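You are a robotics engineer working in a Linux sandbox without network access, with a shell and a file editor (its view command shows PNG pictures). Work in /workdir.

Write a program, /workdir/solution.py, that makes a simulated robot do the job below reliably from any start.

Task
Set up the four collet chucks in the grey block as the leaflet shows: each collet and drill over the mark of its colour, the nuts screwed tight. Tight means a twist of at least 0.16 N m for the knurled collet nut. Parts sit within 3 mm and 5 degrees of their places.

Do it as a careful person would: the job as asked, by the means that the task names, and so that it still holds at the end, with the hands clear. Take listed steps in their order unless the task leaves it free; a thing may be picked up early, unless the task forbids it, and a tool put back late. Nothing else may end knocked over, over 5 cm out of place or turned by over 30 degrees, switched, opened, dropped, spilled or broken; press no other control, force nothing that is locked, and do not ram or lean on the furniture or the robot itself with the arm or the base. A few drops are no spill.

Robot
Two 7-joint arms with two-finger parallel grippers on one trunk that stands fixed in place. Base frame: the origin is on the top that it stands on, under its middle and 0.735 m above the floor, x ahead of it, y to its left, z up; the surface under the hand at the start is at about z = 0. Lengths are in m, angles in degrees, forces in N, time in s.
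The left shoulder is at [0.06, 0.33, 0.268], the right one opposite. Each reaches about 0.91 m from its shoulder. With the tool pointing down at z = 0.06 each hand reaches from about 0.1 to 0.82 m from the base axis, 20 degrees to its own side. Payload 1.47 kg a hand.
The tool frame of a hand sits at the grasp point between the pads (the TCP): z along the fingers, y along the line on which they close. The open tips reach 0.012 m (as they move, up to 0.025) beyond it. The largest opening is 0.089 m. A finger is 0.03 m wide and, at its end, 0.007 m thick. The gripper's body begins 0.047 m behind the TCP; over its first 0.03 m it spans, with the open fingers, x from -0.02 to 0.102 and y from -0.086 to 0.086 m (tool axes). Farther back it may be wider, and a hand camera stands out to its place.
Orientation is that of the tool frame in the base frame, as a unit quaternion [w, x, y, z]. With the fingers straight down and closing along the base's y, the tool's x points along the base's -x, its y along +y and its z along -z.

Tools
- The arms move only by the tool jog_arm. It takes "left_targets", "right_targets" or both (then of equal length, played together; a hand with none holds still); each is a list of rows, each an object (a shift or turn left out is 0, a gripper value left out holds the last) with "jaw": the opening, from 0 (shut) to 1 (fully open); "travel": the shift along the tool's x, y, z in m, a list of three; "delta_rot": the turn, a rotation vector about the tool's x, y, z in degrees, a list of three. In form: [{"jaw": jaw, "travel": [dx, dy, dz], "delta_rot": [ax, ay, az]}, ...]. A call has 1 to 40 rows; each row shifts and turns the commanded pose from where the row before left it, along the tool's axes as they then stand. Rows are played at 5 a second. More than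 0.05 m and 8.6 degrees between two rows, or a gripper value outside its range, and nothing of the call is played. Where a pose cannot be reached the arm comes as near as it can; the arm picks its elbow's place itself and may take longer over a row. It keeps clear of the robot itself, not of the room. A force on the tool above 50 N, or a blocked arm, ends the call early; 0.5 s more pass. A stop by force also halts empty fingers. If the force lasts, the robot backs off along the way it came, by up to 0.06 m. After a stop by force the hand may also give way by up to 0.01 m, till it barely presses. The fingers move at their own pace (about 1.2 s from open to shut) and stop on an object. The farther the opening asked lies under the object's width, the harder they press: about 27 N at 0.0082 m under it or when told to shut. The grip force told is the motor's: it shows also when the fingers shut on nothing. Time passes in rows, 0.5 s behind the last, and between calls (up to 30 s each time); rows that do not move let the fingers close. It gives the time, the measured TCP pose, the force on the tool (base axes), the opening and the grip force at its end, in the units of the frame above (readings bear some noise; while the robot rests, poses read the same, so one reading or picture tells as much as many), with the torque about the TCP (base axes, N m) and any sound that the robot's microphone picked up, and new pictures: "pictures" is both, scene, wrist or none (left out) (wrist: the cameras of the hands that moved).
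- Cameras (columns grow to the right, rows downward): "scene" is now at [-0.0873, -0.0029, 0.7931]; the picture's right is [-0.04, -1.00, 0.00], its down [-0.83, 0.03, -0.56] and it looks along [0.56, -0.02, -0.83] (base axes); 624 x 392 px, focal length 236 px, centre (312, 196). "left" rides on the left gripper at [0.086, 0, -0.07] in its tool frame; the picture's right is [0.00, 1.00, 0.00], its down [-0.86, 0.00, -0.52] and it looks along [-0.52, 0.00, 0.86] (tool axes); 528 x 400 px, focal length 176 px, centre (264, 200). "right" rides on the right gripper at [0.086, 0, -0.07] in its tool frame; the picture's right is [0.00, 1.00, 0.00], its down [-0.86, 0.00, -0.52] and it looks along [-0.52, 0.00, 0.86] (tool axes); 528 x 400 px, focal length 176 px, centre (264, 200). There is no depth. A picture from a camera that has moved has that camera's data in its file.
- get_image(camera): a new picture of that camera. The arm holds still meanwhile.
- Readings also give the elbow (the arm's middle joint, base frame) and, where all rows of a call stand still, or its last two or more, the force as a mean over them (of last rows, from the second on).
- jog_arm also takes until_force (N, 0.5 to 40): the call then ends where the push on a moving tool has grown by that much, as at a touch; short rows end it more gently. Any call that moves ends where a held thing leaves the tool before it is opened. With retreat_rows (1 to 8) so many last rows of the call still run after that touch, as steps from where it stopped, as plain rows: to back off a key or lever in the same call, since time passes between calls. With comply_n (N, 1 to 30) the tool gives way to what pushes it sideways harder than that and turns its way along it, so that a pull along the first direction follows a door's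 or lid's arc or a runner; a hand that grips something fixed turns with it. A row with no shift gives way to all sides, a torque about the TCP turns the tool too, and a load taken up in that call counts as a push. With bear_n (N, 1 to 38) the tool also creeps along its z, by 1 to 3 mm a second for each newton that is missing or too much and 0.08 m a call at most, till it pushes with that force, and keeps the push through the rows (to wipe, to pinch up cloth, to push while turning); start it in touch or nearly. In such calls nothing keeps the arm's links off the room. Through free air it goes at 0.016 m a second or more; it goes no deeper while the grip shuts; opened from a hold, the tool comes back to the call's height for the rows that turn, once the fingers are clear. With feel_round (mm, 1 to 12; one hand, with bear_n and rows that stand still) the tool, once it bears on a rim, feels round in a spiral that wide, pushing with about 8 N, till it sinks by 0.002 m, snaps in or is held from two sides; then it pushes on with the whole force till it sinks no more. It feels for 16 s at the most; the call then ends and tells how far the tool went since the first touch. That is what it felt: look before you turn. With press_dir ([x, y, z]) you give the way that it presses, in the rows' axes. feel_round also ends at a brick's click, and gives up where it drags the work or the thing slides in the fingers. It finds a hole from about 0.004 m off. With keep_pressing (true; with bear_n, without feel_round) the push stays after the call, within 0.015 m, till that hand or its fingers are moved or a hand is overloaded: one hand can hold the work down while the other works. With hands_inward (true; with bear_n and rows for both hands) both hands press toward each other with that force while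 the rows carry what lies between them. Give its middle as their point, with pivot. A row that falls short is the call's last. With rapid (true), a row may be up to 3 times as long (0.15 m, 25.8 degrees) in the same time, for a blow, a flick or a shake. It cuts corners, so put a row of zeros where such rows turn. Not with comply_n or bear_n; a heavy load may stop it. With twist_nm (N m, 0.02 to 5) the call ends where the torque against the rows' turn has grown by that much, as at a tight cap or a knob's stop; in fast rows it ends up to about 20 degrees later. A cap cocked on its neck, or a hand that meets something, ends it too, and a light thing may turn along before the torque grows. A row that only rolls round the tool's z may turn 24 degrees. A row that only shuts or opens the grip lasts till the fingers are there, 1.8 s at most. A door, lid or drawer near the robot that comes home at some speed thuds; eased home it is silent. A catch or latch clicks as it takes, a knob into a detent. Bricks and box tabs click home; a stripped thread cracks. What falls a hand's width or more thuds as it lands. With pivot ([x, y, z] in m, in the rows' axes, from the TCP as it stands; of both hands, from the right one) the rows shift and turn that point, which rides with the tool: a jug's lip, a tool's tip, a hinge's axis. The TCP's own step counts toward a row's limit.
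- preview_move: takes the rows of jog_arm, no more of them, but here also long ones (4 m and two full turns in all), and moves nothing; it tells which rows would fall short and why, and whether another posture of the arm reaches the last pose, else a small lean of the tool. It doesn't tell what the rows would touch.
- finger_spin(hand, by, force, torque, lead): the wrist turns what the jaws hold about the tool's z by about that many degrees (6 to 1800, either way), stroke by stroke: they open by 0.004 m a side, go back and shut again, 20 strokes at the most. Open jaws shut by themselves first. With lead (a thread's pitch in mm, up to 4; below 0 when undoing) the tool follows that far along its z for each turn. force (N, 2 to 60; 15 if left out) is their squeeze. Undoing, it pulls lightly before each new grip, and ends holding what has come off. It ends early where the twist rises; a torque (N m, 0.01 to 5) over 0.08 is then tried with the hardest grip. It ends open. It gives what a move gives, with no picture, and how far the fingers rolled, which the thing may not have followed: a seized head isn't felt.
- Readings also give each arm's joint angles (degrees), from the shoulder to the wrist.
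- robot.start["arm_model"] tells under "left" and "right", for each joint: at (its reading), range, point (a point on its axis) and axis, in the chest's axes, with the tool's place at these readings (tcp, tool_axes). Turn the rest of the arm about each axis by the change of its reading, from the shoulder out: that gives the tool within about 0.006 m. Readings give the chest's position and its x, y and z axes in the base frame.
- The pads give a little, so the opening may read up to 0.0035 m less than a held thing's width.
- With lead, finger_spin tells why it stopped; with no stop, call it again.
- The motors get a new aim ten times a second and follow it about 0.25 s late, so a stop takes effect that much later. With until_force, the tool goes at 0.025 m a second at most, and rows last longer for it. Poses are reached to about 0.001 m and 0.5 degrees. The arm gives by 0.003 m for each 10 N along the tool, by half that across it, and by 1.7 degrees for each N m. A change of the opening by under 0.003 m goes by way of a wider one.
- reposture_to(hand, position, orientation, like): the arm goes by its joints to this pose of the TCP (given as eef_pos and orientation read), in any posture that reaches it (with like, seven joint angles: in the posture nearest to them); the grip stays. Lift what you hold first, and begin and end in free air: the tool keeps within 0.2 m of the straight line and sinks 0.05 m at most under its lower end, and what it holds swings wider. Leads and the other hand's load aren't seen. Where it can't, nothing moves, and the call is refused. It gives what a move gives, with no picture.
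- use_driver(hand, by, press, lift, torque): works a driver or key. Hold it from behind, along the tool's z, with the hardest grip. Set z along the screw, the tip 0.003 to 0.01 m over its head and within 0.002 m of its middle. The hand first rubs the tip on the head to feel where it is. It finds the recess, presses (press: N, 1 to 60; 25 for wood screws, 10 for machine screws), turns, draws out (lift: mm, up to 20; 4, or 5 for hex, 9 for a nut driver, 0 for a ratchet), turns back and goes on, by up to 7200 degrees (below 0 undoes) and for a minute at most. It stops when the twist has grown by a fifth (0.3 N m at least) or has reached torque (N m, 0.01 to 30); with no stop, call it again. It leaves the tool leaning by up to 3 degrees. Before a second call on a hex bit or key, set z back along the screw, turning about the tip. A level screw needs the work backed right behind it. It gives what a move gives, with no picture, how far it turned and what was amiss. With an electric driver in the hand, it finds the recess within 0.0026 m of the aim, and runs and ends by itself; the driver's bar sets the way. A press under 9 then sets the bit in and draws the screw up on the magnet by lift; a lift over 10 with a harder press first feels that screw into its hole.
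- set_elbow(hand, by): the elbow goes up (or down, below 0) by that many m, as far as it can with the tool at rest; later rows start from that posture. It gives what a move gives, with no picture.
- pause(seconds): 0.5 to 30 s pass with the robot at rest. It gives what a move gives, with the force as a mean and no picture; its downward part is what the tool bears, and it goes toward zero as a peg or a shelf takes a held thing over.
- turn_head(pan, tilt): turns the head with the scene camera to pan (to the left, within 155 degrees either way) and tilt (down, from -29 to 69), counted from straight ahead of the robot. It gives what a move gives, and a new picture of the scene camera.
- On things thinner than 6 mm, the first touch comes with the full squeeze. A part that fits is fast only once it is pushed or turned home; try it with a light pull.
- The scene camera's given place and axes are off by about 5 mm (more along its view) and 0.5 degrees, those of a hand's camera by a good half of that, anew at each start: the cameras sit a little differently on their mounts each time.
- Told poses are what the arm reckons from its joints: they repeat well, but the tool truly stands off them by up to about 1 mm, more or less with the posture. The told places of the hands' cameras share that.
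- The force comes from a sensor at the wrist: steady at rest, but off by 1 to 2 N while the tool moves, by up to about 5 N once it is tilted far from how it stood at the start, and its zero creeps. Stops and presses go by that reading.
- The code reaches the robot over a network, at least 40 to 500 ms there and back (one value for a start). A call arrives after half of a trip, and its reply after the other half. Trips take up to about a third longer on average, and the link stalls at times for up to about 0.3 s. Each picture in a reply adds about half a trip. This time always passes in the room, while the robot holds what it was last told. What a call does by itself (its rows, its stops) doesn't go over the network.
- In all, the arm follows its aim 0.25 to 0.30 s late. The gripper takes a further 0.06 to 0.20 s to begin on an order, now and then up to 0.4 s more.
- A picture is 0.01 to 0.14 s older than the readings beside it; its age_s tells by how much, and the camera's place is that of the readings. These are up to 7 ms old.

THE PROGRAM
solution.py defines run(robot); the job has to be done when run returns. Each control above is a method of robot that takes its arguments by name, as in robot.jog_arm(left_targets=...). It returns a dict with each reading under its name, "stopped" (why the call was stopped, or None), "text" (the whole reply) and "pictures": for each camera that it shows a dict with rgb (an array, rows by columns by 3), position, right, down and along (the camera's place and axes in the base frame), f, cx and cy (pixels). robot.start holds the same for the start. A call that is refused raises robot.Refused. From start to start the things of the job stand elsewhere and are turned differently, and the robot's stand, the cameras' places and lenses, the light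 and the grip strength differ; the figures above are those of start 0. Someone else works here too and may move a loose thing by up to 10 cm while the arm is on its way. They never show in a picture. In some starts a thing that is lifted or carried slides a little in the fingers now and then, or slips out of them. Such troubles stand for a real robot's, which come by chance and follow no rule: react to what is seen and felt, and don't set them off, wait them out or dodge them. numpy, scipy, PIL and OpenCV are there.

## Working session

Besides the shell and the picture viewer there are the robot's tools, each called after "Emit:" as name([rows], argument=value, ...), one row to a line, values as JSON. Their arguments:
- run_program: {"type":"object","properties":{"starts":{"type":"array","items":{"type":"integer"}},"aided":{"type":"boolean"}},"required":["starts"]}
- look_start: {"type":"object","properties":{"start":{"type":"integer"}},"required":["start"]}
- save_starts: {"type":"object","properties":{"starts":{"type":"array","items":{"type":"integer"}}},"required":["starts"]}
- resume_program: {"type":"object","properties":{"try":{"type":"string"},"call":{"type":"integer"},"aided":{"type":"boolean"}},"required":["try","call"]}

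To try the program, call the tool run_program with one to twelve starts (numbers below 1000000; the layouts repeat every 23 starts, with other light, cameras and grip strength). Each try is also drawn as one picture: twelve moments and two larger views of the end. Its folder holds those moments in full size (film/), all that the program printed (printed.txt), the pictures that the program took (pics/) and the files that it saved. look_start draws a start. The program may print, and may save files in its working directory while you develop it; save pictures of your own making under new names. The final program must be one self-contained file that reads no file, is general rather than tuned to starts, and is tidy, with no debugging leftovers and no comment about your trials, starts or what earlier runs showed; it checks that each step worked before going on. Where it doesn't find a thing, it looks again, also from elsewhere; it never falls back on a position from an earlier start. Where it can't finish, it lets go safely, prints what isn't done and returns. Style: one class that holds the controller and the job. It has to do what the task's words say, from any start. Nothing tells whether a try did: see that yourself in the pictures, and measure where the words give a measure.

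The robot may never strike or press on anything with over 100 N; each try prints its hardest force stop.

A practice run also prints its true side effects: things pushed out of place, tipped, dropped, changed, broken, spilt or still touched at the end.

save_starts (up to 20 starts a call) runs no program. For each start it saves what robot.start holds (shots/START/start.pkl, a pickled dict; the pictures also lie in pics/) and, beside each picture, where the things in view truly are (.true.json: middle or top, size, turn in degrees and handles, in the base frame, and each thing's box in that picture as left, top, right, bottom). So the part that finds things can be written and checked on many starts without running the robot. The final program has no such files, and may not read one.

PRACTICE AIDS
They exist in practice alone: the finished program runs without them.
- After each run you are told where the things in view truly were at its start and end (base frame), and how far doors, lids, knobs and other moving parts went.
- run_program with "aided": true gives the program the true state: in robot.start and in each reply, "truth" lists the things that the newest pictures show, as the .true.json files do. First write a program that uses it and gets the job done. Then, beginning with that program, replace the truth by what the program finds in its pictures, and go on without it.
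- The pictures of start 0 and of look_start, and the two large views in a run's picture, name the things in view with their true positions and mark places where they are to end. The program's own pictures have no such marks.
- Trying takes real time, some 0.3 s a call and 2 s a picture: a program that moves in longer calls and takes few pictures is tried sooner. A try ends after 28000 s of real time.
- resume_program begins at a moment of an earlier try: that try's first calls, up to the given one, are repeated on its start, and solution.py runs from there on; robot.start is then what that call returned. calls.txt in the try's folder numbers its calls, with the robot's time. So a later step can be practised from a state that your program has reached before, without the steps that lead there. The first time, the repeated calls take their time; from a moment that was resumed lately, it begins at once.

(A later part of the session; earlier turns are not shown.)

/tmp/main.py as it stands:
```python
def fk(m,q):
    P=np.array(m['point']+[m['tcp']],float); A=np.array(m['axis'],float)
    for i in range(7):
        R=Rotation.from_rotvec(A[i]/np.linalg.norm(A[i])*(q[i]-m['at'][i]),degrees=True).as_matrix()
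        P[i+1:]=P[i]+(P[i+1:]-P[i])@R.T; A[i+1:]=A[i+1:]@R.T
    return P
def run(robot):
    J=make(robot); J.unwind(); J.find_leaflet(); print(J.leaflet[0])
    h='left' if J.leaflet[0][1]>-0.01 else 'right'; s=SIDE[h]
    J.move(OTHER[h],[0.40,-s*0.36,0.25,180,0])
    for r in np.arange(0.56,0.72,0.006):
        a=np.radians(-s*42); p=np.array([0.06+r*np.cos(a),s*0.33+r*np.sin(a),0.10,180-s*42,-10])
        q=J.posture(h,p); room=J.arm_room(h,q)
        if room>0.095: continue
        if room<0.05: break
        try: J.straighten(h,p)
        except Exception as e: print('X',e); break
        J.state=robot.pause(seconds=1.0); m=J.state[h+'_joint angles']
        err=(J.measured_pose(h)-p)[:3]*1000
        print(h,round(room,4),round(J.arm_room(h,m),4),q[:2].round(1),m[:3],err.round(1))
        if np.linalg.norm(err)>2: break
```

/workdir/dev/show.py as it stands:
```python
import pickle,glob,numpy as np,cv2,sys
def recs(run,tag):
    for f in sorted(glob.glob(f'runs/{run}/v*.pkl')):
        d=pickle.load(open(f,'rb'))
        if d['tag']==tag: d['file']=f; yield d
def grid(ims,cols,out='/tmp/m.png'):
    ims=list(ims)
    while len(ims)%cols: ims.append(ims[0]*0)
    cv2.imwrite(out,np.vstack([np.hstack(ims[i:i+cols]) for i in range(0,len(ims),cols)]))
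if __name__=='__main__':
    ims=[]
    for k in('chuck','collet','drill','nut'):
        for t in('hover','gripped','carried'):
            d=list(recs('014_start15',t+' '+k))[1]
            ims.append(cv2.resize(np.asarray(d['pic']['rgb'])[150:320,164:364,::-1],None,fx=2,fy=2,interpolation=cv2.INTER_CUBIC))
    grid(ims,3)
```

```bash
cd /workdir && cat src/20_vision.py
```

```text
    # ------------------------------------------------------------------ pictures

    def look(self, hand):
        """A new picture of a hand camera."""
        return self.view_of(hand, self.robot.get_image(camera=hand)["pictures"][hand])

    def view_of(self, hand, picture):
        """A picture with its colours balanced on the gripper's white body, and what the gripper hides."""
        rgb = np.asarray(picture["rgb"], np.float32)
        rows, columns = rgb.shape[:2]
        white = np.median(rgb[-35:, columns // 3:2 * columns // 3].reshape(-1, 3), axis=0)
        view = {"hand": hand, "rgb": rgb * (white.mean() / white), "tool": self.measured(hand),
                "position": np.array(picture["position"], float),
                "axes": np.array([picture["right"], picture["down"], picture["along"]], float).T,
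                "f": picture["f"], "centre": np.array([picture["cx"], picture["cy"]]) - 0.5}
        position, axes = view["tool"]
        hidden = np.zeros((rows, columns), np.uint8)
        for box in self.finger_boxes(self.gap(hand)):
            corners = np.array(list(itertools.product(*box.T)))
            self.fill(hidden, self.project(view, position + corners @ axes.T))
        hidden = cv2.dilate(hidden, np.ones((5, 5), np.uint8))
        if self.held[hand] and self.held[hand]["kind"] == "drill":
            hidden[:] = 0
        hidden[int(self.project(view, position + axes @ [0.027, 0, -0.047])[1]) - 2:] = 1
        hidden[:3] = hidden[:, :3] = hidden[:, -3:] = 1
        view["free"] = 1.0 - hidden.astype(np.float32)
        return view

    @staticmethod
    def fill(mask, pixels):
        cv2.fillConvexPoly(mask, cv2.convexHull(np.clip(pixels, -3000, 3000).round().astype(np.int32)), 1)

    def camera(self, view, mount=None):
        """The camera's true place and axes, given how it sits on its mount."""
        mount = self.mount[view["hand"]] if mount is None else mount
        return view["position"] + view["axes"] @ mount[:3], view["axes"] @ cv2.Rodrigues(mount[3:])[0]

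    def project(self, view, points, mount=None):
        origin, axes = self.camera(view, mount)
        local = (points - origin) @ axes
        return view["centre"] + view["f"] * local[..., :2] / np.maximum(local[..., 2:], 0.005)

    def on_level(self, view, pixels, z):
        """Where the rays through the pixels meet a level plane."""
        origin, axes = self.camera(view)
        flat = (np.asarray(pixels, float) - view["centre"]) / view["f"]
        rays = flat @ axes[:, :2].T + axes[:, 2]
        return origin + rays * (z - origin[2]) / np.minimum(rays[..., 2:], -1e-3)

    @staticmethod
    def sample(image, pixels):
        return ndimage.map_coordinates(image, [pixels[..., 1], pixels[..., 0]], order=1)

    def plan_view(self, view, image, xs, ys, z):
        """An image of the view laid on a level plane, with x along its rows and y along its columns."""
        x, y = np.meshgrid(xs, ys, indexing="ij")
        pixels = self.project(view, np.stack([x, y, np.full_like(x, z)], -1)).astype(np.float32)
        return cv2.remap(image.astype(np.float32), pixels[..., 0], pixels[..., 1], cv2.INTER_LINEAR)

    @staticmethod
    def channel(view, name):
        if name not in view:
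            view[name] = view["rgb"] @ np.float32(CONTRAST[name.split()[-1]]) * (-1 if name.startswith("not") else 1)
        return view[name]

    def painted(self, view, colour):
        """Which pixels show one of the four marking colours."""
        if "hsv" not in view:
            view["hsv"] = cv2.split(cv2.cvtColor(view["rgb"] / 255, cv2.COLOR_RGB2HSV))
        hue, saturation, value = view["hsv"]
        spread, least = {"red": (14, 0.42), "yellow": (10, 0.55), "green": (45, 0.3), "blue": (24, 0.36)}[colour]
        return (np.abs(wrapped(hue - HUE[colour])) < spread) & (saturation > least) & (value > 0.14) & (view["free"] > 0)

    def outline(self, view, shape, origin, axes, mount=None):
        """Points (in the thing's frame) along the outlines of its pieces, with their normals in the picture and channels."""
        eye = (self.camera(view)[0] - origin) @ axes
        at, normals, channels = [], [], []
        for channel, profile, corners in shape:
            if len(profile) == 1 and (eye[2] - profile[0, 0]) * (1 if profile[0, 0] else -1) < 0.2 * np.linalg.norm(eye):
                continue
            pixels = self.project(view, origin + corners @ axes.T, mount)
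            loop = cv2.convexHull(pixels.astype(np.float32), returnPoints=False)[:, 0]
            if channel.startswith("band"):
                near = (round(heading_of(eye) / 6) + np.arange(-14, 15)) % 60
                loop = np.append(near[::-1], near + 60)
            loop = np.append(loop, loop[0])
            sides = np.diff(pixels[loop], axis=0)
            way = np.append(0, np.cumsum(np.linalg.norm(sides, axis=1)))
            stops = np.linspace(0, way[-1], int(np.clip(way[-1] / 2, 12, 120)) + 1)[1:] - 0.01
            points = np.column_stack([np.interp(stops, way, line) for line in corners[loop].T])
            rays = points[:, None] + unit(eye - points)[:, None] * SIGHT_LINE[:, None]
            seen = np.ones(len(points), bool)
            for _, other, extent in shape:
                if len(other) > 1 and other is not profile:
                    radius = np.interp(rays[..., 2], *other.T, left=0, right=0) - 0.0002
                    seen &= ~((np.hypot(rays[..., 0], rays[..., 1]) < radius) & (np.abs(rays[..., 1]) < extent[:, 1].max())).any(axis=1)
            at.append(points[seen])
            normals.append(unit(sides[np.searchsorted(way, stops[seen]) - 1, ::-1] * [1, -1]))
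            channels += [channel] * seen.sum()
        return np.concatenate(at), np.concatenate(normals), np.array(channels)

    def in_sight(self, view, points, spare, mount=None):
        """Which points are in the picture, with neither the gripper nor another known thing before them."""
        seen = self.sample(view["free"], self.project(view, points, mount)) > 0.99
        if spare is not None and seen.any():
            rays = points[seen, None] + unit(self.camera(view)[0] - points[seen])[:, None] * SIGHT_LINE[:, None]
            seen[seen] = (self.distances(rays.reshape(-1, 3), spare).reshape(rays.shape[:2]) > -0.0005).all(axis=1)
        return seen

    def find_edges(self, view, pixels, normals, channels, reach):
        """Searches along the normals for edges; returns how far off they lie and how strong they are."""
        offsets = np.arange(-reach - 1.5, reach + 1.51, 0.25)
        probes = pixels[:, None] + normals[:, None] * offsets[:, None]
        falls = np.zeros(probes.shape[:2])
        for name in set(channels):
            chosen = channels == name
            images = np.moveaxis(view["rgb"], 2, 0) if name == "any" else [self.channel(view, name)]
            profiles = np.array([self.sample(image, probes[chosen]) for image in images])
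            fall = -4 * ndimage.gaussian_filter1d(profiles, 2.4, order=1, mode="nearest")
            falls[chosen] = np.sqrt((fall ** 2).mean(axis=0)) if name == "any" else fall[0]
        before, middle, after = falls[:, 5:-7], falls[:, 6:-6], falls[:, 7:-5]
        offsets = offsets[6:-6]
        peaks = np.where((middle >= before) & (middle > after) & (middle > 0), middle, 0)
        peaks *= self.sample(view["free"], probes[:, 6:-6]) > 0.99
        best = np.arange(len(pixels)), np.argmax(np.sqrt(peaks) * np.exp(-0.5 * (offsets / reach) ** 2), axis=1)
        bend = np.minimum(before[best] - 2 * middle[best] + after[best], -1e-6)
        return offsets[best[1]] + 0.25 * np.clip(0.5 * (before[best] - after[best]) / bend, -1, 1), peaks[best]

    def fit(self, views, shape, model, slack, reaches=(5, 3, 2), spare=None, start=None):
        """Fits the outlines of a shape to the edges in the views.

        model(values) gives the shape's origin and axes and the camera's mount; the values are expected within
        slack of zero. The result is the values, the share of the outline in sight that lies on edges, and the
        number of its points that do.
        """
        slack = np.asarray(slack, float)
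        values = np.zeros(len(slack)) if start is None else np.asarray(start, float)
        for reach in reaches:
            origin, axes, mount = model(values)
            matches, sought = [], 0
            for view in views:
                at, normals, channels = self.outline(view, shape, origin, axes, mount)
                seen = self.in_sight(view, origin + at @ axes.T, spare, mount)
                pixels, normals = self.project(view, origin + at[seen] @ axes.T, mount), normals[seen]
                offsets, strength = self.find_edges(view, pixels, normals, channels[seen], reach)
                good = strength > FAINTEST_EDGE
                matches.append((view, at[seen][good], (pixels + normals * offsets[:, None])[good], normals[good]))
                sought += seen.sum()

            def misfit(trial):
                origin, axes, mount = model(trial * slack)
                errors = [((self.project(view, origin + at @ axes.T, mount) - pixels) * normals).sum(axis=1)
                          for view, at, pixels, normals in matches]
                return np.concatenate(errors)

            def softened(trial):
                errors = misfit(trial) / (0.2 * reach)
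                return np.append(trial, 0.2 * reach * np.sign(errors) * np.sqrt(np.log1p(errors ** 2)))

            values = slack * least_squares(softened, values / slack, method="lm", max_nfev=60, xtol=1e-3, ftol=1e-3).x
        count = int((np.abs(misfit(values / slack)) < 0.8).sum())
        return values, count / max(sought, 1), count

    # ------------------------------------------------------------------ the block

    def station(self, colour, block=None):
        """Where the hole with the mark of a colour is."""
        x, y, yaw = self.block if block is None else block
        return np.array([x, y]) + about("z", yaw)[:2, 1] * PITCH * (self.order.index(colour) - 1.5)

    def marks(self):
        """The eight colour marks on the rails, as the pieces of a shape."""
        corners = np.array([(x * MARK_WIDTH / 2, y * MARK_LENGTH / 2, RAIL_TOP) for x in (-1, 1) for y in (-1, 1)])
        return [(colour, (), corners + [rail * MARK_OFFSET, (index - 1.5) * PITCH, 0])
                for index, colour in enumerate(self.order) for rail in (-1, 1)]

    def block_model(self, values):
        x, y, yaw = self.block + values[:3]
        return np.array([x, y, 0.0]), about("z", yaw), values[3:] if len(values) > 3 else None

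    def spot_block(self, view):
        """Searches a view for two rows of four colour marks; returns the block's pose and its colours."""
        cell, margin = 0.002, 72
        xs, ys = np.arange(0.08, 0.76, cell), np.arange(-0.48, 0.48, cell)
        maps = np.array([cv2.GaussianBlur(self.plan_view(view, self.painted(view, colour), xs, ys, RAIL_TOP), (0, 0), 1.2)
                         for colour in COLOURS])
        rows, columns = len(xs) - 2 * margin, len(ys) - 2 * margin
        best, found = 0.25, None
        for yaw in np.arange(-90, 90, 2.0):
            axes = about("z", yaw)[:2, :2]
            votes = np.zeros((4, 4, rows, columns), np.float32)
            for index, rail, t in itertools.product(range(4), (-1, 1), (-0.4, 0, 0.4)):
                spot = axes @ [rail * MARK_OFFSET, (index - 1.5) * PITCH + t * MARK_LENGTH]
                i, j = np.round(spot / cell).astype(int) + margin
                votes[index] += maps[:, i:i + rows, j:j + columns] / 6
            score = np.sqrt(votes.max(axis=1)).mean(axis=0) ** 2
            i, j = np.unravel_index(score.argmax(), score.shape)
            order = tuple(COLOURS[k] for k in votes[:, :, i, j].argmax(axis=1))
            if score[i, j] > best and len(set(order)) == 4 and votes[:, :, i, j].max(axis=1).min() > 0.1:
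                best, found = score[i, j], (np.array([xs[i + margin], ys[j + margin], yaw]), order)
        return found

    def find_block(self):
        for x, y, z in ((0.40, 0.03, 0.23), (0.46, 0.14, 0.27), (0.40, -0.07, 0.27)):
            self.move("left", [x, y, z, 180, 0], gap=FULL_GAP)
            view = self.look("left")
            found = self.spot_block(view)
            if found:
                self.order = found[1]
                self.set_block(found[0])
                return view
        raise Trouble("the block was not found")

    def set_block(self, block):
        self.block = np.array(block)
        self.boxes["block"] = (self.block[:2], self.block[2], np.array(BLOCK_HALF), RAIL_TOP)
        self.boxes["lugs"] = (self.block[:2], self.block[2], np.array([0.013, BLOCK_HALF[1] + 0.02]), 0.012)

    def calibrate(self, hand):
        """Finds how a camera sits on its mount, and the block's exact pose, from views all round the marks."""
        views = []
        for along, z, yaw in ((0.05, 0.15, 175), (0.0, 0.10, 105), (-0.06, 0.09, 150), (0.06, 0.09, 210), (0.0, 0.10, 255)):
            x, y = self.block[:2] + about("z", self.block[2])[:2, 1] * along
            self.travel(hand, [x, y, z + 0.03, yaw, 0], gap=FULL_GAP)
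            views.append(self.look(hand))
        values, share, count = self.fit(views, self.marks(), self.block_model, [0.05, 0.05, 20] + [0.01] * 3 + [0.02] * 3,
                                        reaches=(12, 8, 5, 3, 2, 2))
        if share < 0.5:
            raise Trouble("the %s camera could not be calibrated on the block's marks" % hand)
        self.set_block(self.block + values[:3])
        self.mount[hand] = values[3:]
        self.note("calibrated", hand, self.block[:2] * 1000, self.block[2], values[3:6] * 1000, np.degrees(values[6:]), share, count)
        return views

    def station_in(self, view, colour):
        """A hole's place as this view shows it, which takes out the arm's own error in this posture."""
        change, share, count = self.fit([view], self.marks(), self.block_model, [0.002, 0.002, 0.3], reaches=(3, 2))
        return self.station(colour, self.block + change if count > 30 else None)

    def note(self, *things):
        pass
```

```bash
cd /workdir && cat src/30_find.py; cat dev/wrap.py dev/main.py dev/m_drop.py
```

```text
    # ------------------------------------------------------------------ the other things

    def find_leaflet(self):
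        """Finds the top edge of the leaflet's stand, which the scene camera sees as a white line."""
        picture = self.robot.get_image(camera="scene")["pictures"]["scene"]
        whiteness = np.log(np.asarray(picture["rgb"], np.float32).min(axis=2) + 10)
        axes = np.array([picture["right"], picture["down"], picture["along"]]).T
        grid = np.meshgrid(np.arange(0.04, 0.26, 0.003), np.arange(-0.15, 0.15, 0.006), np.radians(np.arange(-20, 20, 0.8)))
        x, y, yaw = (line.reshape(-1, 1) for line in grid)

        def contrast(along):
            sides = []
            for back in (0.0, 0.008):
                points = np.stack(np.broadcast_arrays(x - back - along * np.sin(yaw), y + along * np.cos(yaw), LEAFLET_TOP), -1)
                local = (points - picture["position"]) @ axes
                sides.append(self.sample(whiteness, [picture["cx"], picture["cy"]] + picture["f"] * local[..., :2] / local[..., 2:]))
            return np.clip(sides[0] - sides[1], -0.03, 0.25).sum(axis=1)

        score = (contrast(LEAFLET_HALF_WIDTH * np.linspace(-0.98, 0.98, 23))
                 - contrast(LEAFLET_HALF_WIDTH * np.array([-1.12, -1.05, 1.05, 1.12])))
        best = score.argmax()
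        if score[best] > 3.5:
            self.leaflet = np.array([x[best, 0], y[best, 0], LEAFLET_TOP]), about("z", np.degrees(yaw[best, 0]))

    def unexplained(self, view, with_block=True):
        """Which pixels show neither the gripper nor the block (or only its marks), the leaflet or a known part."""
        solids = [part["foot"] + corners @ part["axes"].T for part in self.parts for _, _, corners in shape_of(part)]
        origin, axes, _ = self.block_model(np.zeros(3))
        eye, looks = self.camera(view)
        body = np.array(list(itertools.product((-1, 1), (-1, 1), (0, 1)))) * [*BLOCK_HALF, RAIL_TOP]
        flank = (body[4:] if eye[0] > origin[0] else body[:4]) * [1, 1, 0.8]
        solids += [origin + corners @ axes.T for corners in ([body] if with_block else [flank, *(mark[2] for mark in self.marks())])]
        if self.leaflet is not None:
            face = [(t * LEAFLET_DEPTH, side * LEAFLET_HALF_WIDTH, -t * LEAFLET_TOP) for t in (0, 0.97) for side in (-1, 1)]
            solids.append(self.leaflet[0] + np.array(face) @ self.leaflet[1].T)
        known = np.zeros(view["free"].shape, np.uint8)
        for corners in solids:
            if len(corners) <= 8:
                corners = np.concatenate([np.linspace(a, b, 20) for a, b in itertools.combinations(corners, 2)])
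            corners = corners[(corners - eye) @ looks[:, 2] > 0.02]
            if len(corners):
                self.fill(known, self.project(view, corners))
        return view["free"] * (1 - cv2.dilate(known, np.ones((3, 3), np.uint8)))

    def plan_grid(self, cell):
        return np.arange(0.14, 0.72, cell), self.block[1] + np.arange(-WORK_HALF_WIDTH - 0.03, WORK_HALF_WIDTH + 0.03, cell)

    def darkness(self, view):
        """How surely each pixel shows black steel rather than the table, a shadow or wood."""
        grey, grid = view["rgb"].max(axis=2), self.plan_grid(0.01)
        table = self.plan_view(view, grey, *grid, 0.0)[self.plan_view(view, self.unexplained(view), *grid, 0.0) > 0.99]
        level = np.median(table) if table.size else np.median(grey)
        tint = grey - view["rgb"].min(axis=2)
        return np.clip((0.62 - grey / level) / 0.17, 0, 1) * np.clip((0.3 - tint / level) / 0.12, 0, 1)

    def nearness(self, view, x, y):
        """How well a view shows a place on the table: near 1 from straight above, less from afar and aslant."""
        eye = self.camera(view)[0]
        return (0.27 ** 2 * eye[2]) ** 2 / ((x - eye[0]) ** 2 + (y - eye[1]) ** 2 + eye[2] ** 2) ** 3

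    def showing(self, views, point):
        """The three views that show a point best."""
        rated = [(self.nearness(view, *point[:2]) * self.sample(view["free"], self.project(view, point[None]))[0], view)
                 for view in views]
        return [view for rating, view in sorted(rated, key=lambda pair: -pair[0])[:3] if rating > 0.08]

    def blobs(self, views, name, levels, radius, most):
        """The places, each on one of the levels, at which the views agree on an unexplained blob of a colour."""
        cell = 0.0015
        xs, ys = self.plan_grid(cell)
        images = [self.darkness(view) if name == "dark" else self.painted(view, name.split()[-1]) for view in views]
        sigma, responses = 0.6 * radius / cell, []
        for z in levels:
            weights = [self.plan_view(view, self.unexplained(view, z < RAIL_TOP + 0.002), xs, ys, z)
                       * self.nearness(view, xs[:, None], ys) for view in views]
            total = sum(weight * self.plan_view(view, image, xs, ys, z) for weight, view, image in zip(weights, views, images))
            plan = (total / (sum(weights) + 0.1)).astype(np.float32)
            responses.append(cv2.GaussianBlur(plan, (0, 0), sigma) - cv2.GaussianBlur(plan, (0, 0), 2.2 * sigma))
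        response, level = np.max(responses, axis=0), np.argmax(responses, axis=0)
        peaks = np.argwhere((response == ndimage.maximum_filter(response, int(2 * radius / cell) + 1)) & (response > 0.03))
        peaks = sorted(peaks, key=lambda peak: -response[tuple(peak)])[:most]
        self.note("blobs", name, [round(float(response[i, j]), 2) for i, j in peaks])
        return [np.array([xs[i], ys[j], levels[level[i, j]]]) for i, j in peaks]

    def slopes(self, view, name):
        """How steeply a channel falls at each pixel, along the columns and the rows."""
        if ("slopes", name) not in view:
            smooth = cv2.GaussianBlur(self.channel(view, name), (0, 0), 0.8)
            view["slopes", name] = -np.dstack(np.gradient(smooth)[::-1]) * view["free"][..., None]
        return view["slopes", name]

    def likeness(self, views, part, shifts, ends_only=False):
        """A quick measure of how well a part's outline lies on edges, for each of the shifts."""
        scores = []
        for view in views:
            at, normals, channels = self.outline(view, shape_of(part), part["foot"], part["axes"])
            pixels = self.project(view, part["foot"] + at @ part["axes"].T + shifts[:, None]).astype(np.float32)
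            counted = np.abs(normals[:, 1]) >= 0.5 * ends_only
            for name in set(channels[counted]):
                chosen = counted & (channels == name)
                slope = cv2.remap(self.slopes(view, "dark" if name == "any" else name), pixels[:, chosen], None, cv2.INTER_LINEAR)
                fall = (slope * normals[chosen]).sum(axis=2)
                scores.append(np.tanh(np.abs(fall) / 5) / (1 + ends_only) if name == "any" else np.tanh(fall / 5))
        return np.concatenate(scores, axis=1).mean(axis=1)

    def likeliest(self, views, guesses, shifts):
        """The guesses, each shifted to where it matches the views best; the best come first."""
        scores = [self.likeness(views, guess, shifts) for guess in guesses]
        return sorted((dict(guess, foot=guess["foot"] + shifts[score.argmax()], likeness=score.max())
                       for guess, score in zip(guesses, scores)), key=lambda guess: -guess["likeness"])

    @staticmethod
    def level_shifts(spread):
        line = np.arange(-spread, spread + 0.0001, 0.0015)
        return np.array(list(itertools.product(line, line, [0.0])))

    def shank_first(self, views, drill):
        """A fallen drill with its foot at the smoother end, since its outline is much the same both ways round."""
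        def roughness(sense):
            points = eye_catcher(drill) + np.outer(sense * np.linspace(0.011, 0.037, 20), drill["axes"][:, 2])
            steps = [np.diff(self.sample(self.channel(view, "dark"), self.project(view, points))[self.in_sight(view, points, [drill])])
                     for view in views]
            return np.median(np.abs(np.concatenate([*steps, [2.0]])))

        half_turn = drill["axes"] @ about("x", 180) @ drill["axes"].T
        return turned(drill, half_turn, eye_catcher(drill)) if roughness(-1) > roughness(1) else drill

    def refine(self, views, part, aside=0.01, up=None, lean=None):
        """A resting part fitted to the views, with the share and number of its outline's points that were found."""
        def model(values):
            moved = turned(part, cv2.Rodrigues(np.radians(values[3:6]))[0], eye_catcher(part))
            return moved["foot"] + values[:3], moved["axes"] @ about("z", values[6]), None

        if part["kind"] == "drill" and not on_end(part):
            part = self.shank_first(views, part)
        firm = on_end(part) and not lean
        up, lean = up or (0.0002 if firm else 0.001), lean or (0.1 if firm else 1)
        slack = [aside, aside, up, lean, lean, 0.01 if firm else 20, 10 if part["kind"] == "chuck" else 0.01]
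        values, share, count = self.fit(views, shape_of(part), model, slack, (3, 2), spare=[part])
        foot, axes, _ = model(values)
        part = dict(part, foot=foot, axes=axes, share=share, count=count / len(views))
        return dict(part, paint=max(self.paint_on(view, part) for view in views))

    def paint_on(self, view, part):
        """How much of a part's coloured piece shows its colour."""
        if not part["colour"]:
            return 1.0
        inside = np.zeros(view["free"].shape, np.uint8)
        at, _, _ = self.outline(view, shape_of(part)[:1], part["foot"], part["axes"])
        cv2.fillPoly(inside, [self.project(view, part["foot"] + at @ part["axes"].T).round().astype(np.int32)], 1)
        return (self.painted(view, part["colour"]) * inside).sum() / max(inside.sum(), 1)

    @staticmethod
    def convincing(part):
        return part["share"] > 0.44 and part["count"] > (12 if part["colour"] else 25) and part["paint"] > 0.04

    @staticmethod
    def attitudes(kind, colour, centre, tilts):
        """Parts with their eye-catcher at a point, at the tilts and turned every way."""
        middle, parts = eye_height(kind, colour), []
        for tilt in tilts:
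            headings = range(0, 360, 5 if kind == "drill" else 12) if tilt % 180 else range(0, 180, 15 if kind == "chuck" else 180)
            for axes in (about("z", heading) @ about("x", tilt) for heading in headings):
                parts.append(new_part(kind, colour, centre - middle * axes[:, 2], axes))
        return parts

    def match_resting(self, views, kind, colour, centre, tilt, height):
        """The parts that explain a blob best, if they rest in a given way."""
        level = height + eye_height(kind, colour) * np.cos(np.radians(tilt))
        if abs(level - centre[2]) > 0.035:
            return []
        centre = self.on_level(views[0], self.project(views[0], centre), level)
        guesses = self.likeliest(views, self.attitudes(kind, colour, centre, [tilt]), self.level_shifts(0.0045 if colour else 0.015))
        return [self.refine(views, guess) for guess in guesses[:2]]

    def match_propped(self, views, kind, colour, centre):
        """The parts that explain a blob best, at any height and tilt."""
        guesses = self.attitudes(kind, colour, centre, range(0, 181, 18))
        guesses = self.likeliest(views[:1], guesses, self.level_shifts(0.0045 if colour else 0.015))[:12]
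        depths = np.outer(np.linspace(-1, 1, 15), unit(centre - self.camera(views[0])[0]))
        for step in (12, 8, 6, 4, 2):
            shifts = (0.002 * step * depths[:, None] + self.level_shifts(0.0015)).reshape(-1, 3)
            turns = [np.eye(3)] + [about(axis, sense * step * (3 if axis == "z" else 1)) for axis in "xyz" for sense in (-1, 1)]
            families = [[turned(guess, guess["axes"] @ turn @ guess["axes"].T, eye_catcher(guess)) for turn in turns] for guess in guesses]
            guesses = [self.likeliest(views, family, shifts)[0] for family in families]
            guesses = sorted(guesses, key=lambda guess: -guess["likeness"])[:max(2, step // 2)]
        return [self.refine(views, guess, up=0.01, lean=10) for guess in guesses]

    def spot(self, views, kind, colour, wanted, fallen):
        """Searches the views for standing or for fallen parts that are not known yet; the surest come first."""
        name, profile, _ = pieces(kind, colour)[0]
        rests, radius, found = RESTS[kind][1:] if fallen else RESTS[kind][:1], profile[:, 1].max(), []
        levels = FALLEN_LEVELS if fallen else [rests[0][1] + eye_height(kind, colour)]
        for centre in self.blobs(views, name, levels, max(radius, 0.004), wanted + 3):
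            seeing = self.showing(views, centre)
            if len(seeing) > 1:
                found += [part for rest in rests for part in self.match_resting(seeing, kind, colour, centre, *rest)]
                if fallen:
                    found += [dict(part, share=part["share"] - 0.06) for part in self.match_propped(seeing, kind, colour, centre)]
        if fallen:
            found = [part for part in found if self.clearance(eye_catcher(part)[None]) > 0.4 * radius - 0.004
                     and corners_of(part)[:, 2].min() > -0.005]
        self.note("spot", kind, colour, sorted([(round(float(p["share"]), 2), round(p["count"])) for p in found])[::-1][:6])
        parts = []
        for part in sorted(filter(self.convincing, found), key=lambda part: -part["share"]):
            if all(np.linalg.norm(eye_catcher(part) - eye_catcher(other)) > 0.03 for other in parts):
                parts.append(part)
        return parts[:wanted]

    def locate(self, views, part, shifts, **slack):
        """The part as the views show it, where it is expected or off by one of the shifts, or None."""
        fits = [self.refine(views, guess, **slack) for guess in (part, *self.likeliest(views, [part], shifts))]
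        self.note("locate", part, fits)
        return max(filter(self.convincing, fits), key=lambda fit: fit["share"], default=None)

    def sight(self, views, part):
        """Measures a resting part anew; returns whether it still is about where it was."""
        found = self.locate(views, part, self.level_shifts(0.0075))
        part.update(found or {})
        return bool(found)

    def sight_held(self, hand, view):
        """Measures how a held part has slid, tilted or spun between the fingers."""
        if not self.still_holds(hand):
            raise Trouble("it slipped out of the fingers")
        part, tool = self.carried(hand), view["tool"][1]
        axis = part["axes"][:, 2]
        pivot = along_part(part, (self.measured_pose(hand)[:3] - part["foot"]) @ axis + 0.01)

        def moved(slide, tilt, spin=0.0, aside=0.0):
            tilted = turned(part, cv2.Rodrigues(np.radians(tilt) * tool[:, 1])[0], pivot)
            return dict(part, foot=tilted["foot"] + slide * axis + aside * tool[:, 1], axes=tilted["axes"] @ about("z", spin))

        def model(values):
            return moved(*values)["foot"], moved(*values)["axes"], None

        slides, tilts = np.arange(-0.02, 0.0101, 0.0005), np.arange(-24, 25, 1.0)
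        scores = np.array([self.likeness([view], moved(0, tilt), np.outer(slides, axis), True) for tilt in tilts])
        scores -= 0.1 * np.tanh(np.abs(tilts[:, None]) / 8) + 0.1 * np.tanh(np.abs(slides) / 0.01)
        i, j = np.unravel_index(scores.argmax(), scores.shape)
        start = np.array([slides[j], tilts[i], 0, 0])
        slack = [0.001, 0.5 if part["kind"] == "drill" else 4, 3 if part["kind"] == "chuck" else 0.01, 0.0003]
        values, share, _ = self.fit([view], shape_of(part), lambda values: model(start + values), slack, (3, 2, 2), spare=[part])
        slide, tilt, spin, _ = start + values
        self.note("held", part["kind"], slide * 1000, tilt, spin, share)
        if share > 0.4:
            slipped = abs(slide) > 0.0015 or abs(tilt) > 2
            self.held[hand].update(moved(slide * slipped, tilt * slipped, spin))
            self.take_hold(hand, self.held[hand])

    def in_seat(self, view, part, colour, height):
        """Looks for a part on the station of a colour, about at a height; returns it as it sits there, or None."""
        guess = dict(part, foot=np.array([*self.station_in(view, colour), height]), axes=about("z", self.block[2] + 90))
        return self.locate([view], guess, np.outer(np.arange(-0.004, 0.03, 0.001), UP), aside=0.0002, up=0.005)

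    def missing(self):
        """How many parts of each kind and colour are unaccounted for."""
        counts = {("chuck", None): 4, ("nut", None): 4, **{pair: 1 for pair in itertools.product(("drill", "collet"), COLOURS)}}
        for part in self.parts:
            counts[part["kind"], part["colour"]] -= 1
        return {pair: count for pair, count in counts.items() if count > 0}

    def forget(self, part):
        self.parts = [other for other in self.parts if other["identity"] is not part["identity"]]
        self.last_seen = part["foot"][:2]

    def take_stock(self, views, fallen):
        """Checks the loose parts against the views and searches these for the missing ones, also for fallen ones if asked."""
        for part in list(self.parts):
            seeing = self.showing(views, eye_catcher(part))
            if not part["station"] and len(seeing) > 1 and self.nearness(seeing[0], *part["foot"][:2]) > 0.4:
                if not self.sight(seeing, part):
                    self.forget(part)
        for (kind, colour), count in self.missing().items():
            found = self.spot(views, kind, colour, count, fallen=False)
            self.parts += found
            if found and kind in HOLDER_MARGIN:
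                self.set_holder(kind)
        for (kind, colour), count in self.missing().items() if fallen else ():
            self.parts += self.spot(views, kind, colour, count, fallen)

    def set_holder(self, kind):
        """Takes the holder of the chucks or the drills to be the box round those that stand in it."""
        feet = [part["foot"][:2] for part in self.parts if part["kind"] == kind and upright(part) and not part["station"]]
        centre, size, yaw = cv2.minAreaRect(np.float32(feet) * 1000)
        self.boxes[kind, len(self.boxes)] = (np.array(centre) / 1000, yaw, np.array(size) / 2000 + HOLDER_MARGIN[kind], HOLDER_TOP)

    def look_down(self, x, y):
        """A view from over a place on the table as a list, which is empty if no hand can get there."""
        hand = "left" if y > self.block[1] else "right"
        poses = [[x, y, z, 180, lean] for lean in (0, -15) for z in (0.17, 0.21)]
        pose = self.best_pose(hand, poses, FULL_GAP, enough=0.03, least=0.025)
        if pose is None:
            return []
        self.use(hand)
        self.travel(hand, pose, gap=FULL_GAP)
        return [self.look(hand)]

    def survey(self, hand):
        """Views of the table on a hand's side of the block."""
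        offsets = [0.02, 0.14, 0.26, 0.37] if hand == "left" else [-0.10, -0.22, -0.33]
        places = [(0.51, offset) for offset in offsets] + [(0.38, offset) for offset in offsets[:0:-1]]
        return [view for x, offset in places for view in self.look_down(x, self.block[1] + offset)]

    def search(self, kind, colour):
        """Looks for a part from more and more places, beginning where something was last seen."""
        places = [(x, self.block[1] + offset) for x in (0.35, 0.46, 0.57) for offset in np.arange(-0.34, 0.40, 0.103)]
        places.sort(key=lambda place: np.hypot(*(np.subtract(place, self.last_seen))))
        views = []
        for first in range(0, len(places), 4):
            for x, y in sorted(places[first:first + 4], key=lambda place: place[1]):
                views += self.look_down(x, y)
            self.take_stock(views, fallen=True)
            if not {(kind, None), (kind, colour)} & set(self.missing()):
                break
        if not self.loose(kind, colour):
            self.attempts[kind, colour] += 5
            raise Trouble("it was not found")


import pickle, traceback, time
CN={'six':'red','eight':'yellow','ten':'green','twelve':'blue'}
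def fmt(x): return np.round(x,2).tolist() if isinstance(x,(np.ndarray,float,np.floating)) else x
class Spy:
    def __init__(s,robot): s.r=robot; s.start=robot.start; s.Refused=robot.Refused; s.n=0; s.job=None; s.truth=robot.start.get('truth',[])
    def __getattr__(s,name):
        def call(**k):
            s.n+=1; r=getattr(s.r,name)(**k)
            if r.get('truth') and name=='get_image': s.truth=r['truth']
            if name!='get_image':
                for l in r['text'].split('\n'):
                    if l and not l.startswith(('left_','right_','chest','head','time_s','left joints allow','right joints allow','stops so','hardest')) and 'as was asked' not in l and 'amount asked' not in l: s.job.note('   >',name,l[:160])
                for h in SIDE:
                    if s.job and s.job.arm_room(h,r[h+'_joint angles'])<0.008: s.job.note('   NEAR LEAFLET',h,s.job.arm_room(h,r[h+'_joint angles'])*1000)
                if r['right_elbow'][1]<-0.42: s.job.note('   ELBOW',r['right_elbow'],r['right_joint angles'])
            return r
        return call
class Dev(ChuckSetter):
    count=0
    def note(self,*a):
        if a[0]=='blobs' and not a[2]: return
        if a[0]=='locate':
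            f=max(a[2],key=lambda f:(self.convincing(f),f['share'])); a=(traceback.extract_stack(limit=3)[0].name,f['kind'],f['colour'],((f['foot']-a[1]['foot'])*1000).round(1),f['share'],f['count'],f['paint'],*self.err(f))
        print('%4d %6.1f'%(self.robot.n,self.state['time_s']),*map(fmt,a),file=open('log.txt','a'))
    def err(self,p):
        L={'chuck':.086,'collet':.035,'nut':.023}.get(p['kind']) or DRILL_LENGTH[p['colour']]; c=along_part(p,L/2)
        T=[t for t in self.robot.truth if t['name'].split()[-1]==p['kind'] and CN.get(t['name'].split()[0])==p['colour']]
        if not T: return ()
        t=min(T,key=lambda t:np.linalg.norm(t['centre']-c)); return 'err',((c-t['centre'])*1000).round(1),'tilt',t['tilt'],'yaw',t['yaw']
    def look(self,hand):
        r=self.robot.get_image(camera=hand); self.count+=1
        st=traceback.extract_stack(limit=2)[0].name
        pickle.dump(dict(hand=hand,tag=st,call=self.robot.n,pic=dict(r['pictures'][hand]),truth=r.get('truth',[]),state={k:v for k,v in self.state.items() if k not in('pictures','truth','text')},mount=self.mount[hand],block=self.block,self=self.snap()),open('v%03d.pkl'%self.count,'wb'))
        return self.view_of(hand,r['pictures'][hand])
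    def snap(self): return {k:v for k,v in self.__dict__.items() if k not in('robot','state')}
    def mark(self,name):
        self.note('==',name,'v%03d'%self.count); pickle.dump(self.snap(),open('s%04d.pkl'%self.robot.n,'wb'))
    def take_stock(self,views,fallen):
        t=time.process_time(); super().take_stock(views,fallen); self.note('stock',time.process_time()-t,self.missing(),[(p['kind'],p['colour'],(p['foot']*1000).round().tolist(),p['axes'][:,2].round(2).tolist()) for p in self.parts if not upright(p) or (p['foot'][2]>0.01 and not p['station'])])
    def bring(self,kind,colour):
        self.mark('bring %s %s'%(kind,colour)); super().bring(kind,colour)
    def pick(self,hand,part):
        super().pick(hand,part); self.note('picked',part['kind'],hand,(raised(self.pose[hand],-.04)*[1000,1000,1000,1,1]).round(),'slant',self.slant(hand),self.gap(hand)*1000,self.state[hand+'_joint angles'])
    def put_down(self,hand,pose):
        self.note('put down',(pose*[1000,1000,1000,1,1]).round()); super().put_down(hand,pose)
    def tighten(self,colour):
        self.mark('tighten '+colour); super().tighten(colour); self.note('true',*self.err(dict(self.placed('nut',colour),foot=self.placed('nut',colour)['foot']*[1,1,0]+[0,0,TIGHT_SEAT])))
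    def recover(self):
        self.note('TROUBLE',traceback.format_exc().strip().split('\n')[-1][:150],[f.name for f in traceback.extract_tb(__import__('sys').exc_info()[2])]); super().recover(); self.mark('recovered')
def make(robot,cls=None):
    spy=Spy(robot); job=(cls or Dev)(spy); spy.job=job; return job
def run(robot):
    make(robot).run()
class Drop(Dev):
    fuse=None; P=0.4; KINDS=KINDS
    def pick(self,hand,part):
        if not hasattr(self,'rng'): self.rng=np.random.default_rng(int(abs(sum(self.robot.start['left_joint angles'])*100+self.robot.start['pictures']['left']['f']*1000))); self.dropped=0
        self.fuse=None
        if upright(part) and part['kind'] in self.KINDS and self.rng.random()<self.P and not self.missing() and all(map(upright,self.parts)):
            self.fuse=int(self.rng.integers(2,20))
        super().pick(hand,part)
    def jog(self,hand,rows,**o):
        if self.fuse and self.held[hand] and not o and 'travel' in rows[0]:
            if self.fuse<=len(rows):
                k=self.fuse; self.fuse=None; p=self.held[hand]
                rows=[dict(r) for r in rows[:k+1]]; rows[max(k-2,0)]['jaw']=(width_of(p)+0.003)/FULL_GAP
                super().jog(hand,rows); self.set_gap(hand,0)
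                self.robot.pause(seconds=1.5); self.robot.get_image(camera='scene')
                T=[t for t in self.robot.truth if t['name'].split()[-1]==p['kind'] and CN.get(t['name'].split()[0])==p['colour']]
                self.note('DROP',p['kind'],p['colour'],self.measured_pose(hand)[:3]*1000,[(t['centre'],t['tilt']) for t in T if p['colour'] or t['tilt']>3])
                return 'stopped: the held thing left the tool; the commanded pose is now the measured one'
            self.fuse-=len(rows)
        return super().jog(hand,rows,**o)
    def tighten_all(self): pass
def run(robot):
    make(robot,Drop).run()
```

```bash
cd /workdir && cat /tmp/b.py; echo ------; cat dev/off.py; echo -----; cat dev/ed.py; cat dev/snap.py; ls runs | tail -30
```

```text
exec(open('dev/off.py').read())
for run,call in (('022_start15',80),('022_start19',77),('022_start20',102),('022_start9',109),('022_start18',298),('022_start17',349),('022_start16',164)):
    R=[d for d in recs(run,['look_down']) if d['call']>call][:4]
    J=job2(R[-1]); V=[view(J,d) for d in R]; J.take_stock(V,True)
    for p in J.parts: p['failed grasps']=[]
    for p in J.parts:
        if not upright(p):
            t=time.time(); h=J.choose_hand(p,'green'); print(run,p['kind'],p['foot'],p['axes'][:,2],h,time.time()-t)
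            if h:
                g=J.choose_grasp(h,p); A=tool_axes(*g[3:]); p['grip']=new_part(p['kind'],p['colour'],A.T@(p['foot']-g[:3]),A.T@p['axes']); J.held[h]=p; J.pose[h]=g
                print('   ',g,J.slant(h),(g[:3]-p['foot'])@p['axes'][:,2]); t=time.time(); print('   ',J.free_spot(h),time.time()-t)
------
"""offline helpers"""
import pickle,glob,sys,time,os
sys.path.insert(0,'/workdir/dev')
exec(''.join(open(f).read() for f in sorted(glob.glob('/workdir/src/*.py'))))
from show import grid
np.set_printoptions(precision=2,suppress=True,linewidth=200)
CN={'six':'red','eight':'yellow','ten':'green','twelve':'blue'}
def job(d):
    J=ChuckSetter.__new__(ChuckSetter); J.state=d['state']; J.mount={h:d['mount'] for h in SIDE}; J.held={h:None for h in SIDE}; J.order=COLOURS; J.parts=[]; J.boxes={}; J.block=None; J.leaflet=None
    if d['block'] is not None: J.set_block(d['block'])
    return J
def view(J,d): J.state=d['state']; return J.view_of(d['hand'],d['pic'])
def tparts(d):
    o=[]
    for t in d['truth']:
        k=t['name'].split()[-1]
        if k in('chuck','collet','drill','nut'): o.append(dict(kind=k,colour=CN.get(t['name'].split()[0]),foot=np.array(t['centre'])-[0,0,t['size'][2]/2+0.0005*(k in('collet','nut') and t['centre'][2]<.03)],axes=about('z',t['yaw']),identity=object(),tilt=t['tilt'],centre=np.array(t['centre']),yaw=t['yaw']))
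    return o
def tboxes(J,d):
    for t in d['truth']:
        if t['name'].split()[-1] in('board','block'): J.boxes[t['name']]=(np.array(t['centre'][:2]),t['yaw'],np.array(t['size'][:2])/2,t['foot_top_z'][1])
def recs(pat,tags=None):
    for f in sorted(glob.glob(f'/workdir/runs/{pat}/v*.pkl')):
        d=pickle.load(open(f,'rb')); d['file']=f[14:]
        if tags is None or d['tag'] in tags: yield d
def draw(J,v,parts,half=50,scale=4,at=None):
    c=J.project(v,parts[0]['foot']+parts[0]['axes']@pieces(parts[0]['kind'],parts[0]['colour'])[0][2].mean(0) if at is None else at).round().astype(int)
    M=np.float32([[scale,0,scale*(half-c[0])],[0,scale,scale*(half-c[1])]])
    im=cv2.warpAffine(np.clip(v['rgb'][...,::-1]*1.2,0,255).astype(np.uint8),M,(2*half*scale,)*2,flags=cv2.INTER_CUBIC)
    for p in parts:
        a,n,ch=J.outline(v,pieces(p['kind'],p['colour']),p['foot'],p['axes']); px=J.project(v,p['foot']+a@p['axes'].T)
        for q in px: cv2.circle(im,tuple(((q-c+half)*scale).round().astype(int).tolist()),1,(255,0,255),-1)
    return im
def job2(d):
    J=ChuckSetter.__new__(ChuckSetter); J.__dict__.update(d['self']); J.state=d['state']; return J
def rec(run,n): 
    d=pickle.load(open('/workdir/runs/%s/v%03d.pkl'%(run,n),'rb')); J=job2(d); return d,J,view(J,d)
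-----
def sub(f,*pairs):
    f='/workdir/'+f; s=open(f).read()
    for a,b in pairs:
        assert s.count(a)==1,(f,a,s.count(a))
        s=s.replace(a,b)
    open(f,'w').write(s)
def method(f,name,new):
    import re
    f='/workdir/'+f; s=open(f).read()
    a=s.index('    def %s('%name); m=re.search(r'\n\n    (def |@|# ---)',s[a:]); b=a+m.start()+1 if m else len(s)
    open(f,'w').write(s[:a]+new.lstrip('\n')+s[b:] if new else s[:a]+s[b+1:])
import sys
print('SNAP=%r'%open(sys.argv[1],'rb').read()); print(open(sys.argv[2]).read())
014_start8
016_start0
017_start0
018_start0
018_start14
018_start7
018_start8
019_start0
020_start116
020_start117
020_start118
020_start119
020_start120
020_start121
020_start124
020_start125
020_start126
020_start127
020_start128
020_start136
021_start124
021_start128
022_start15
022_start16
022_start17
022_start18
022_start19
022_start20
022_start22
022_start9
```

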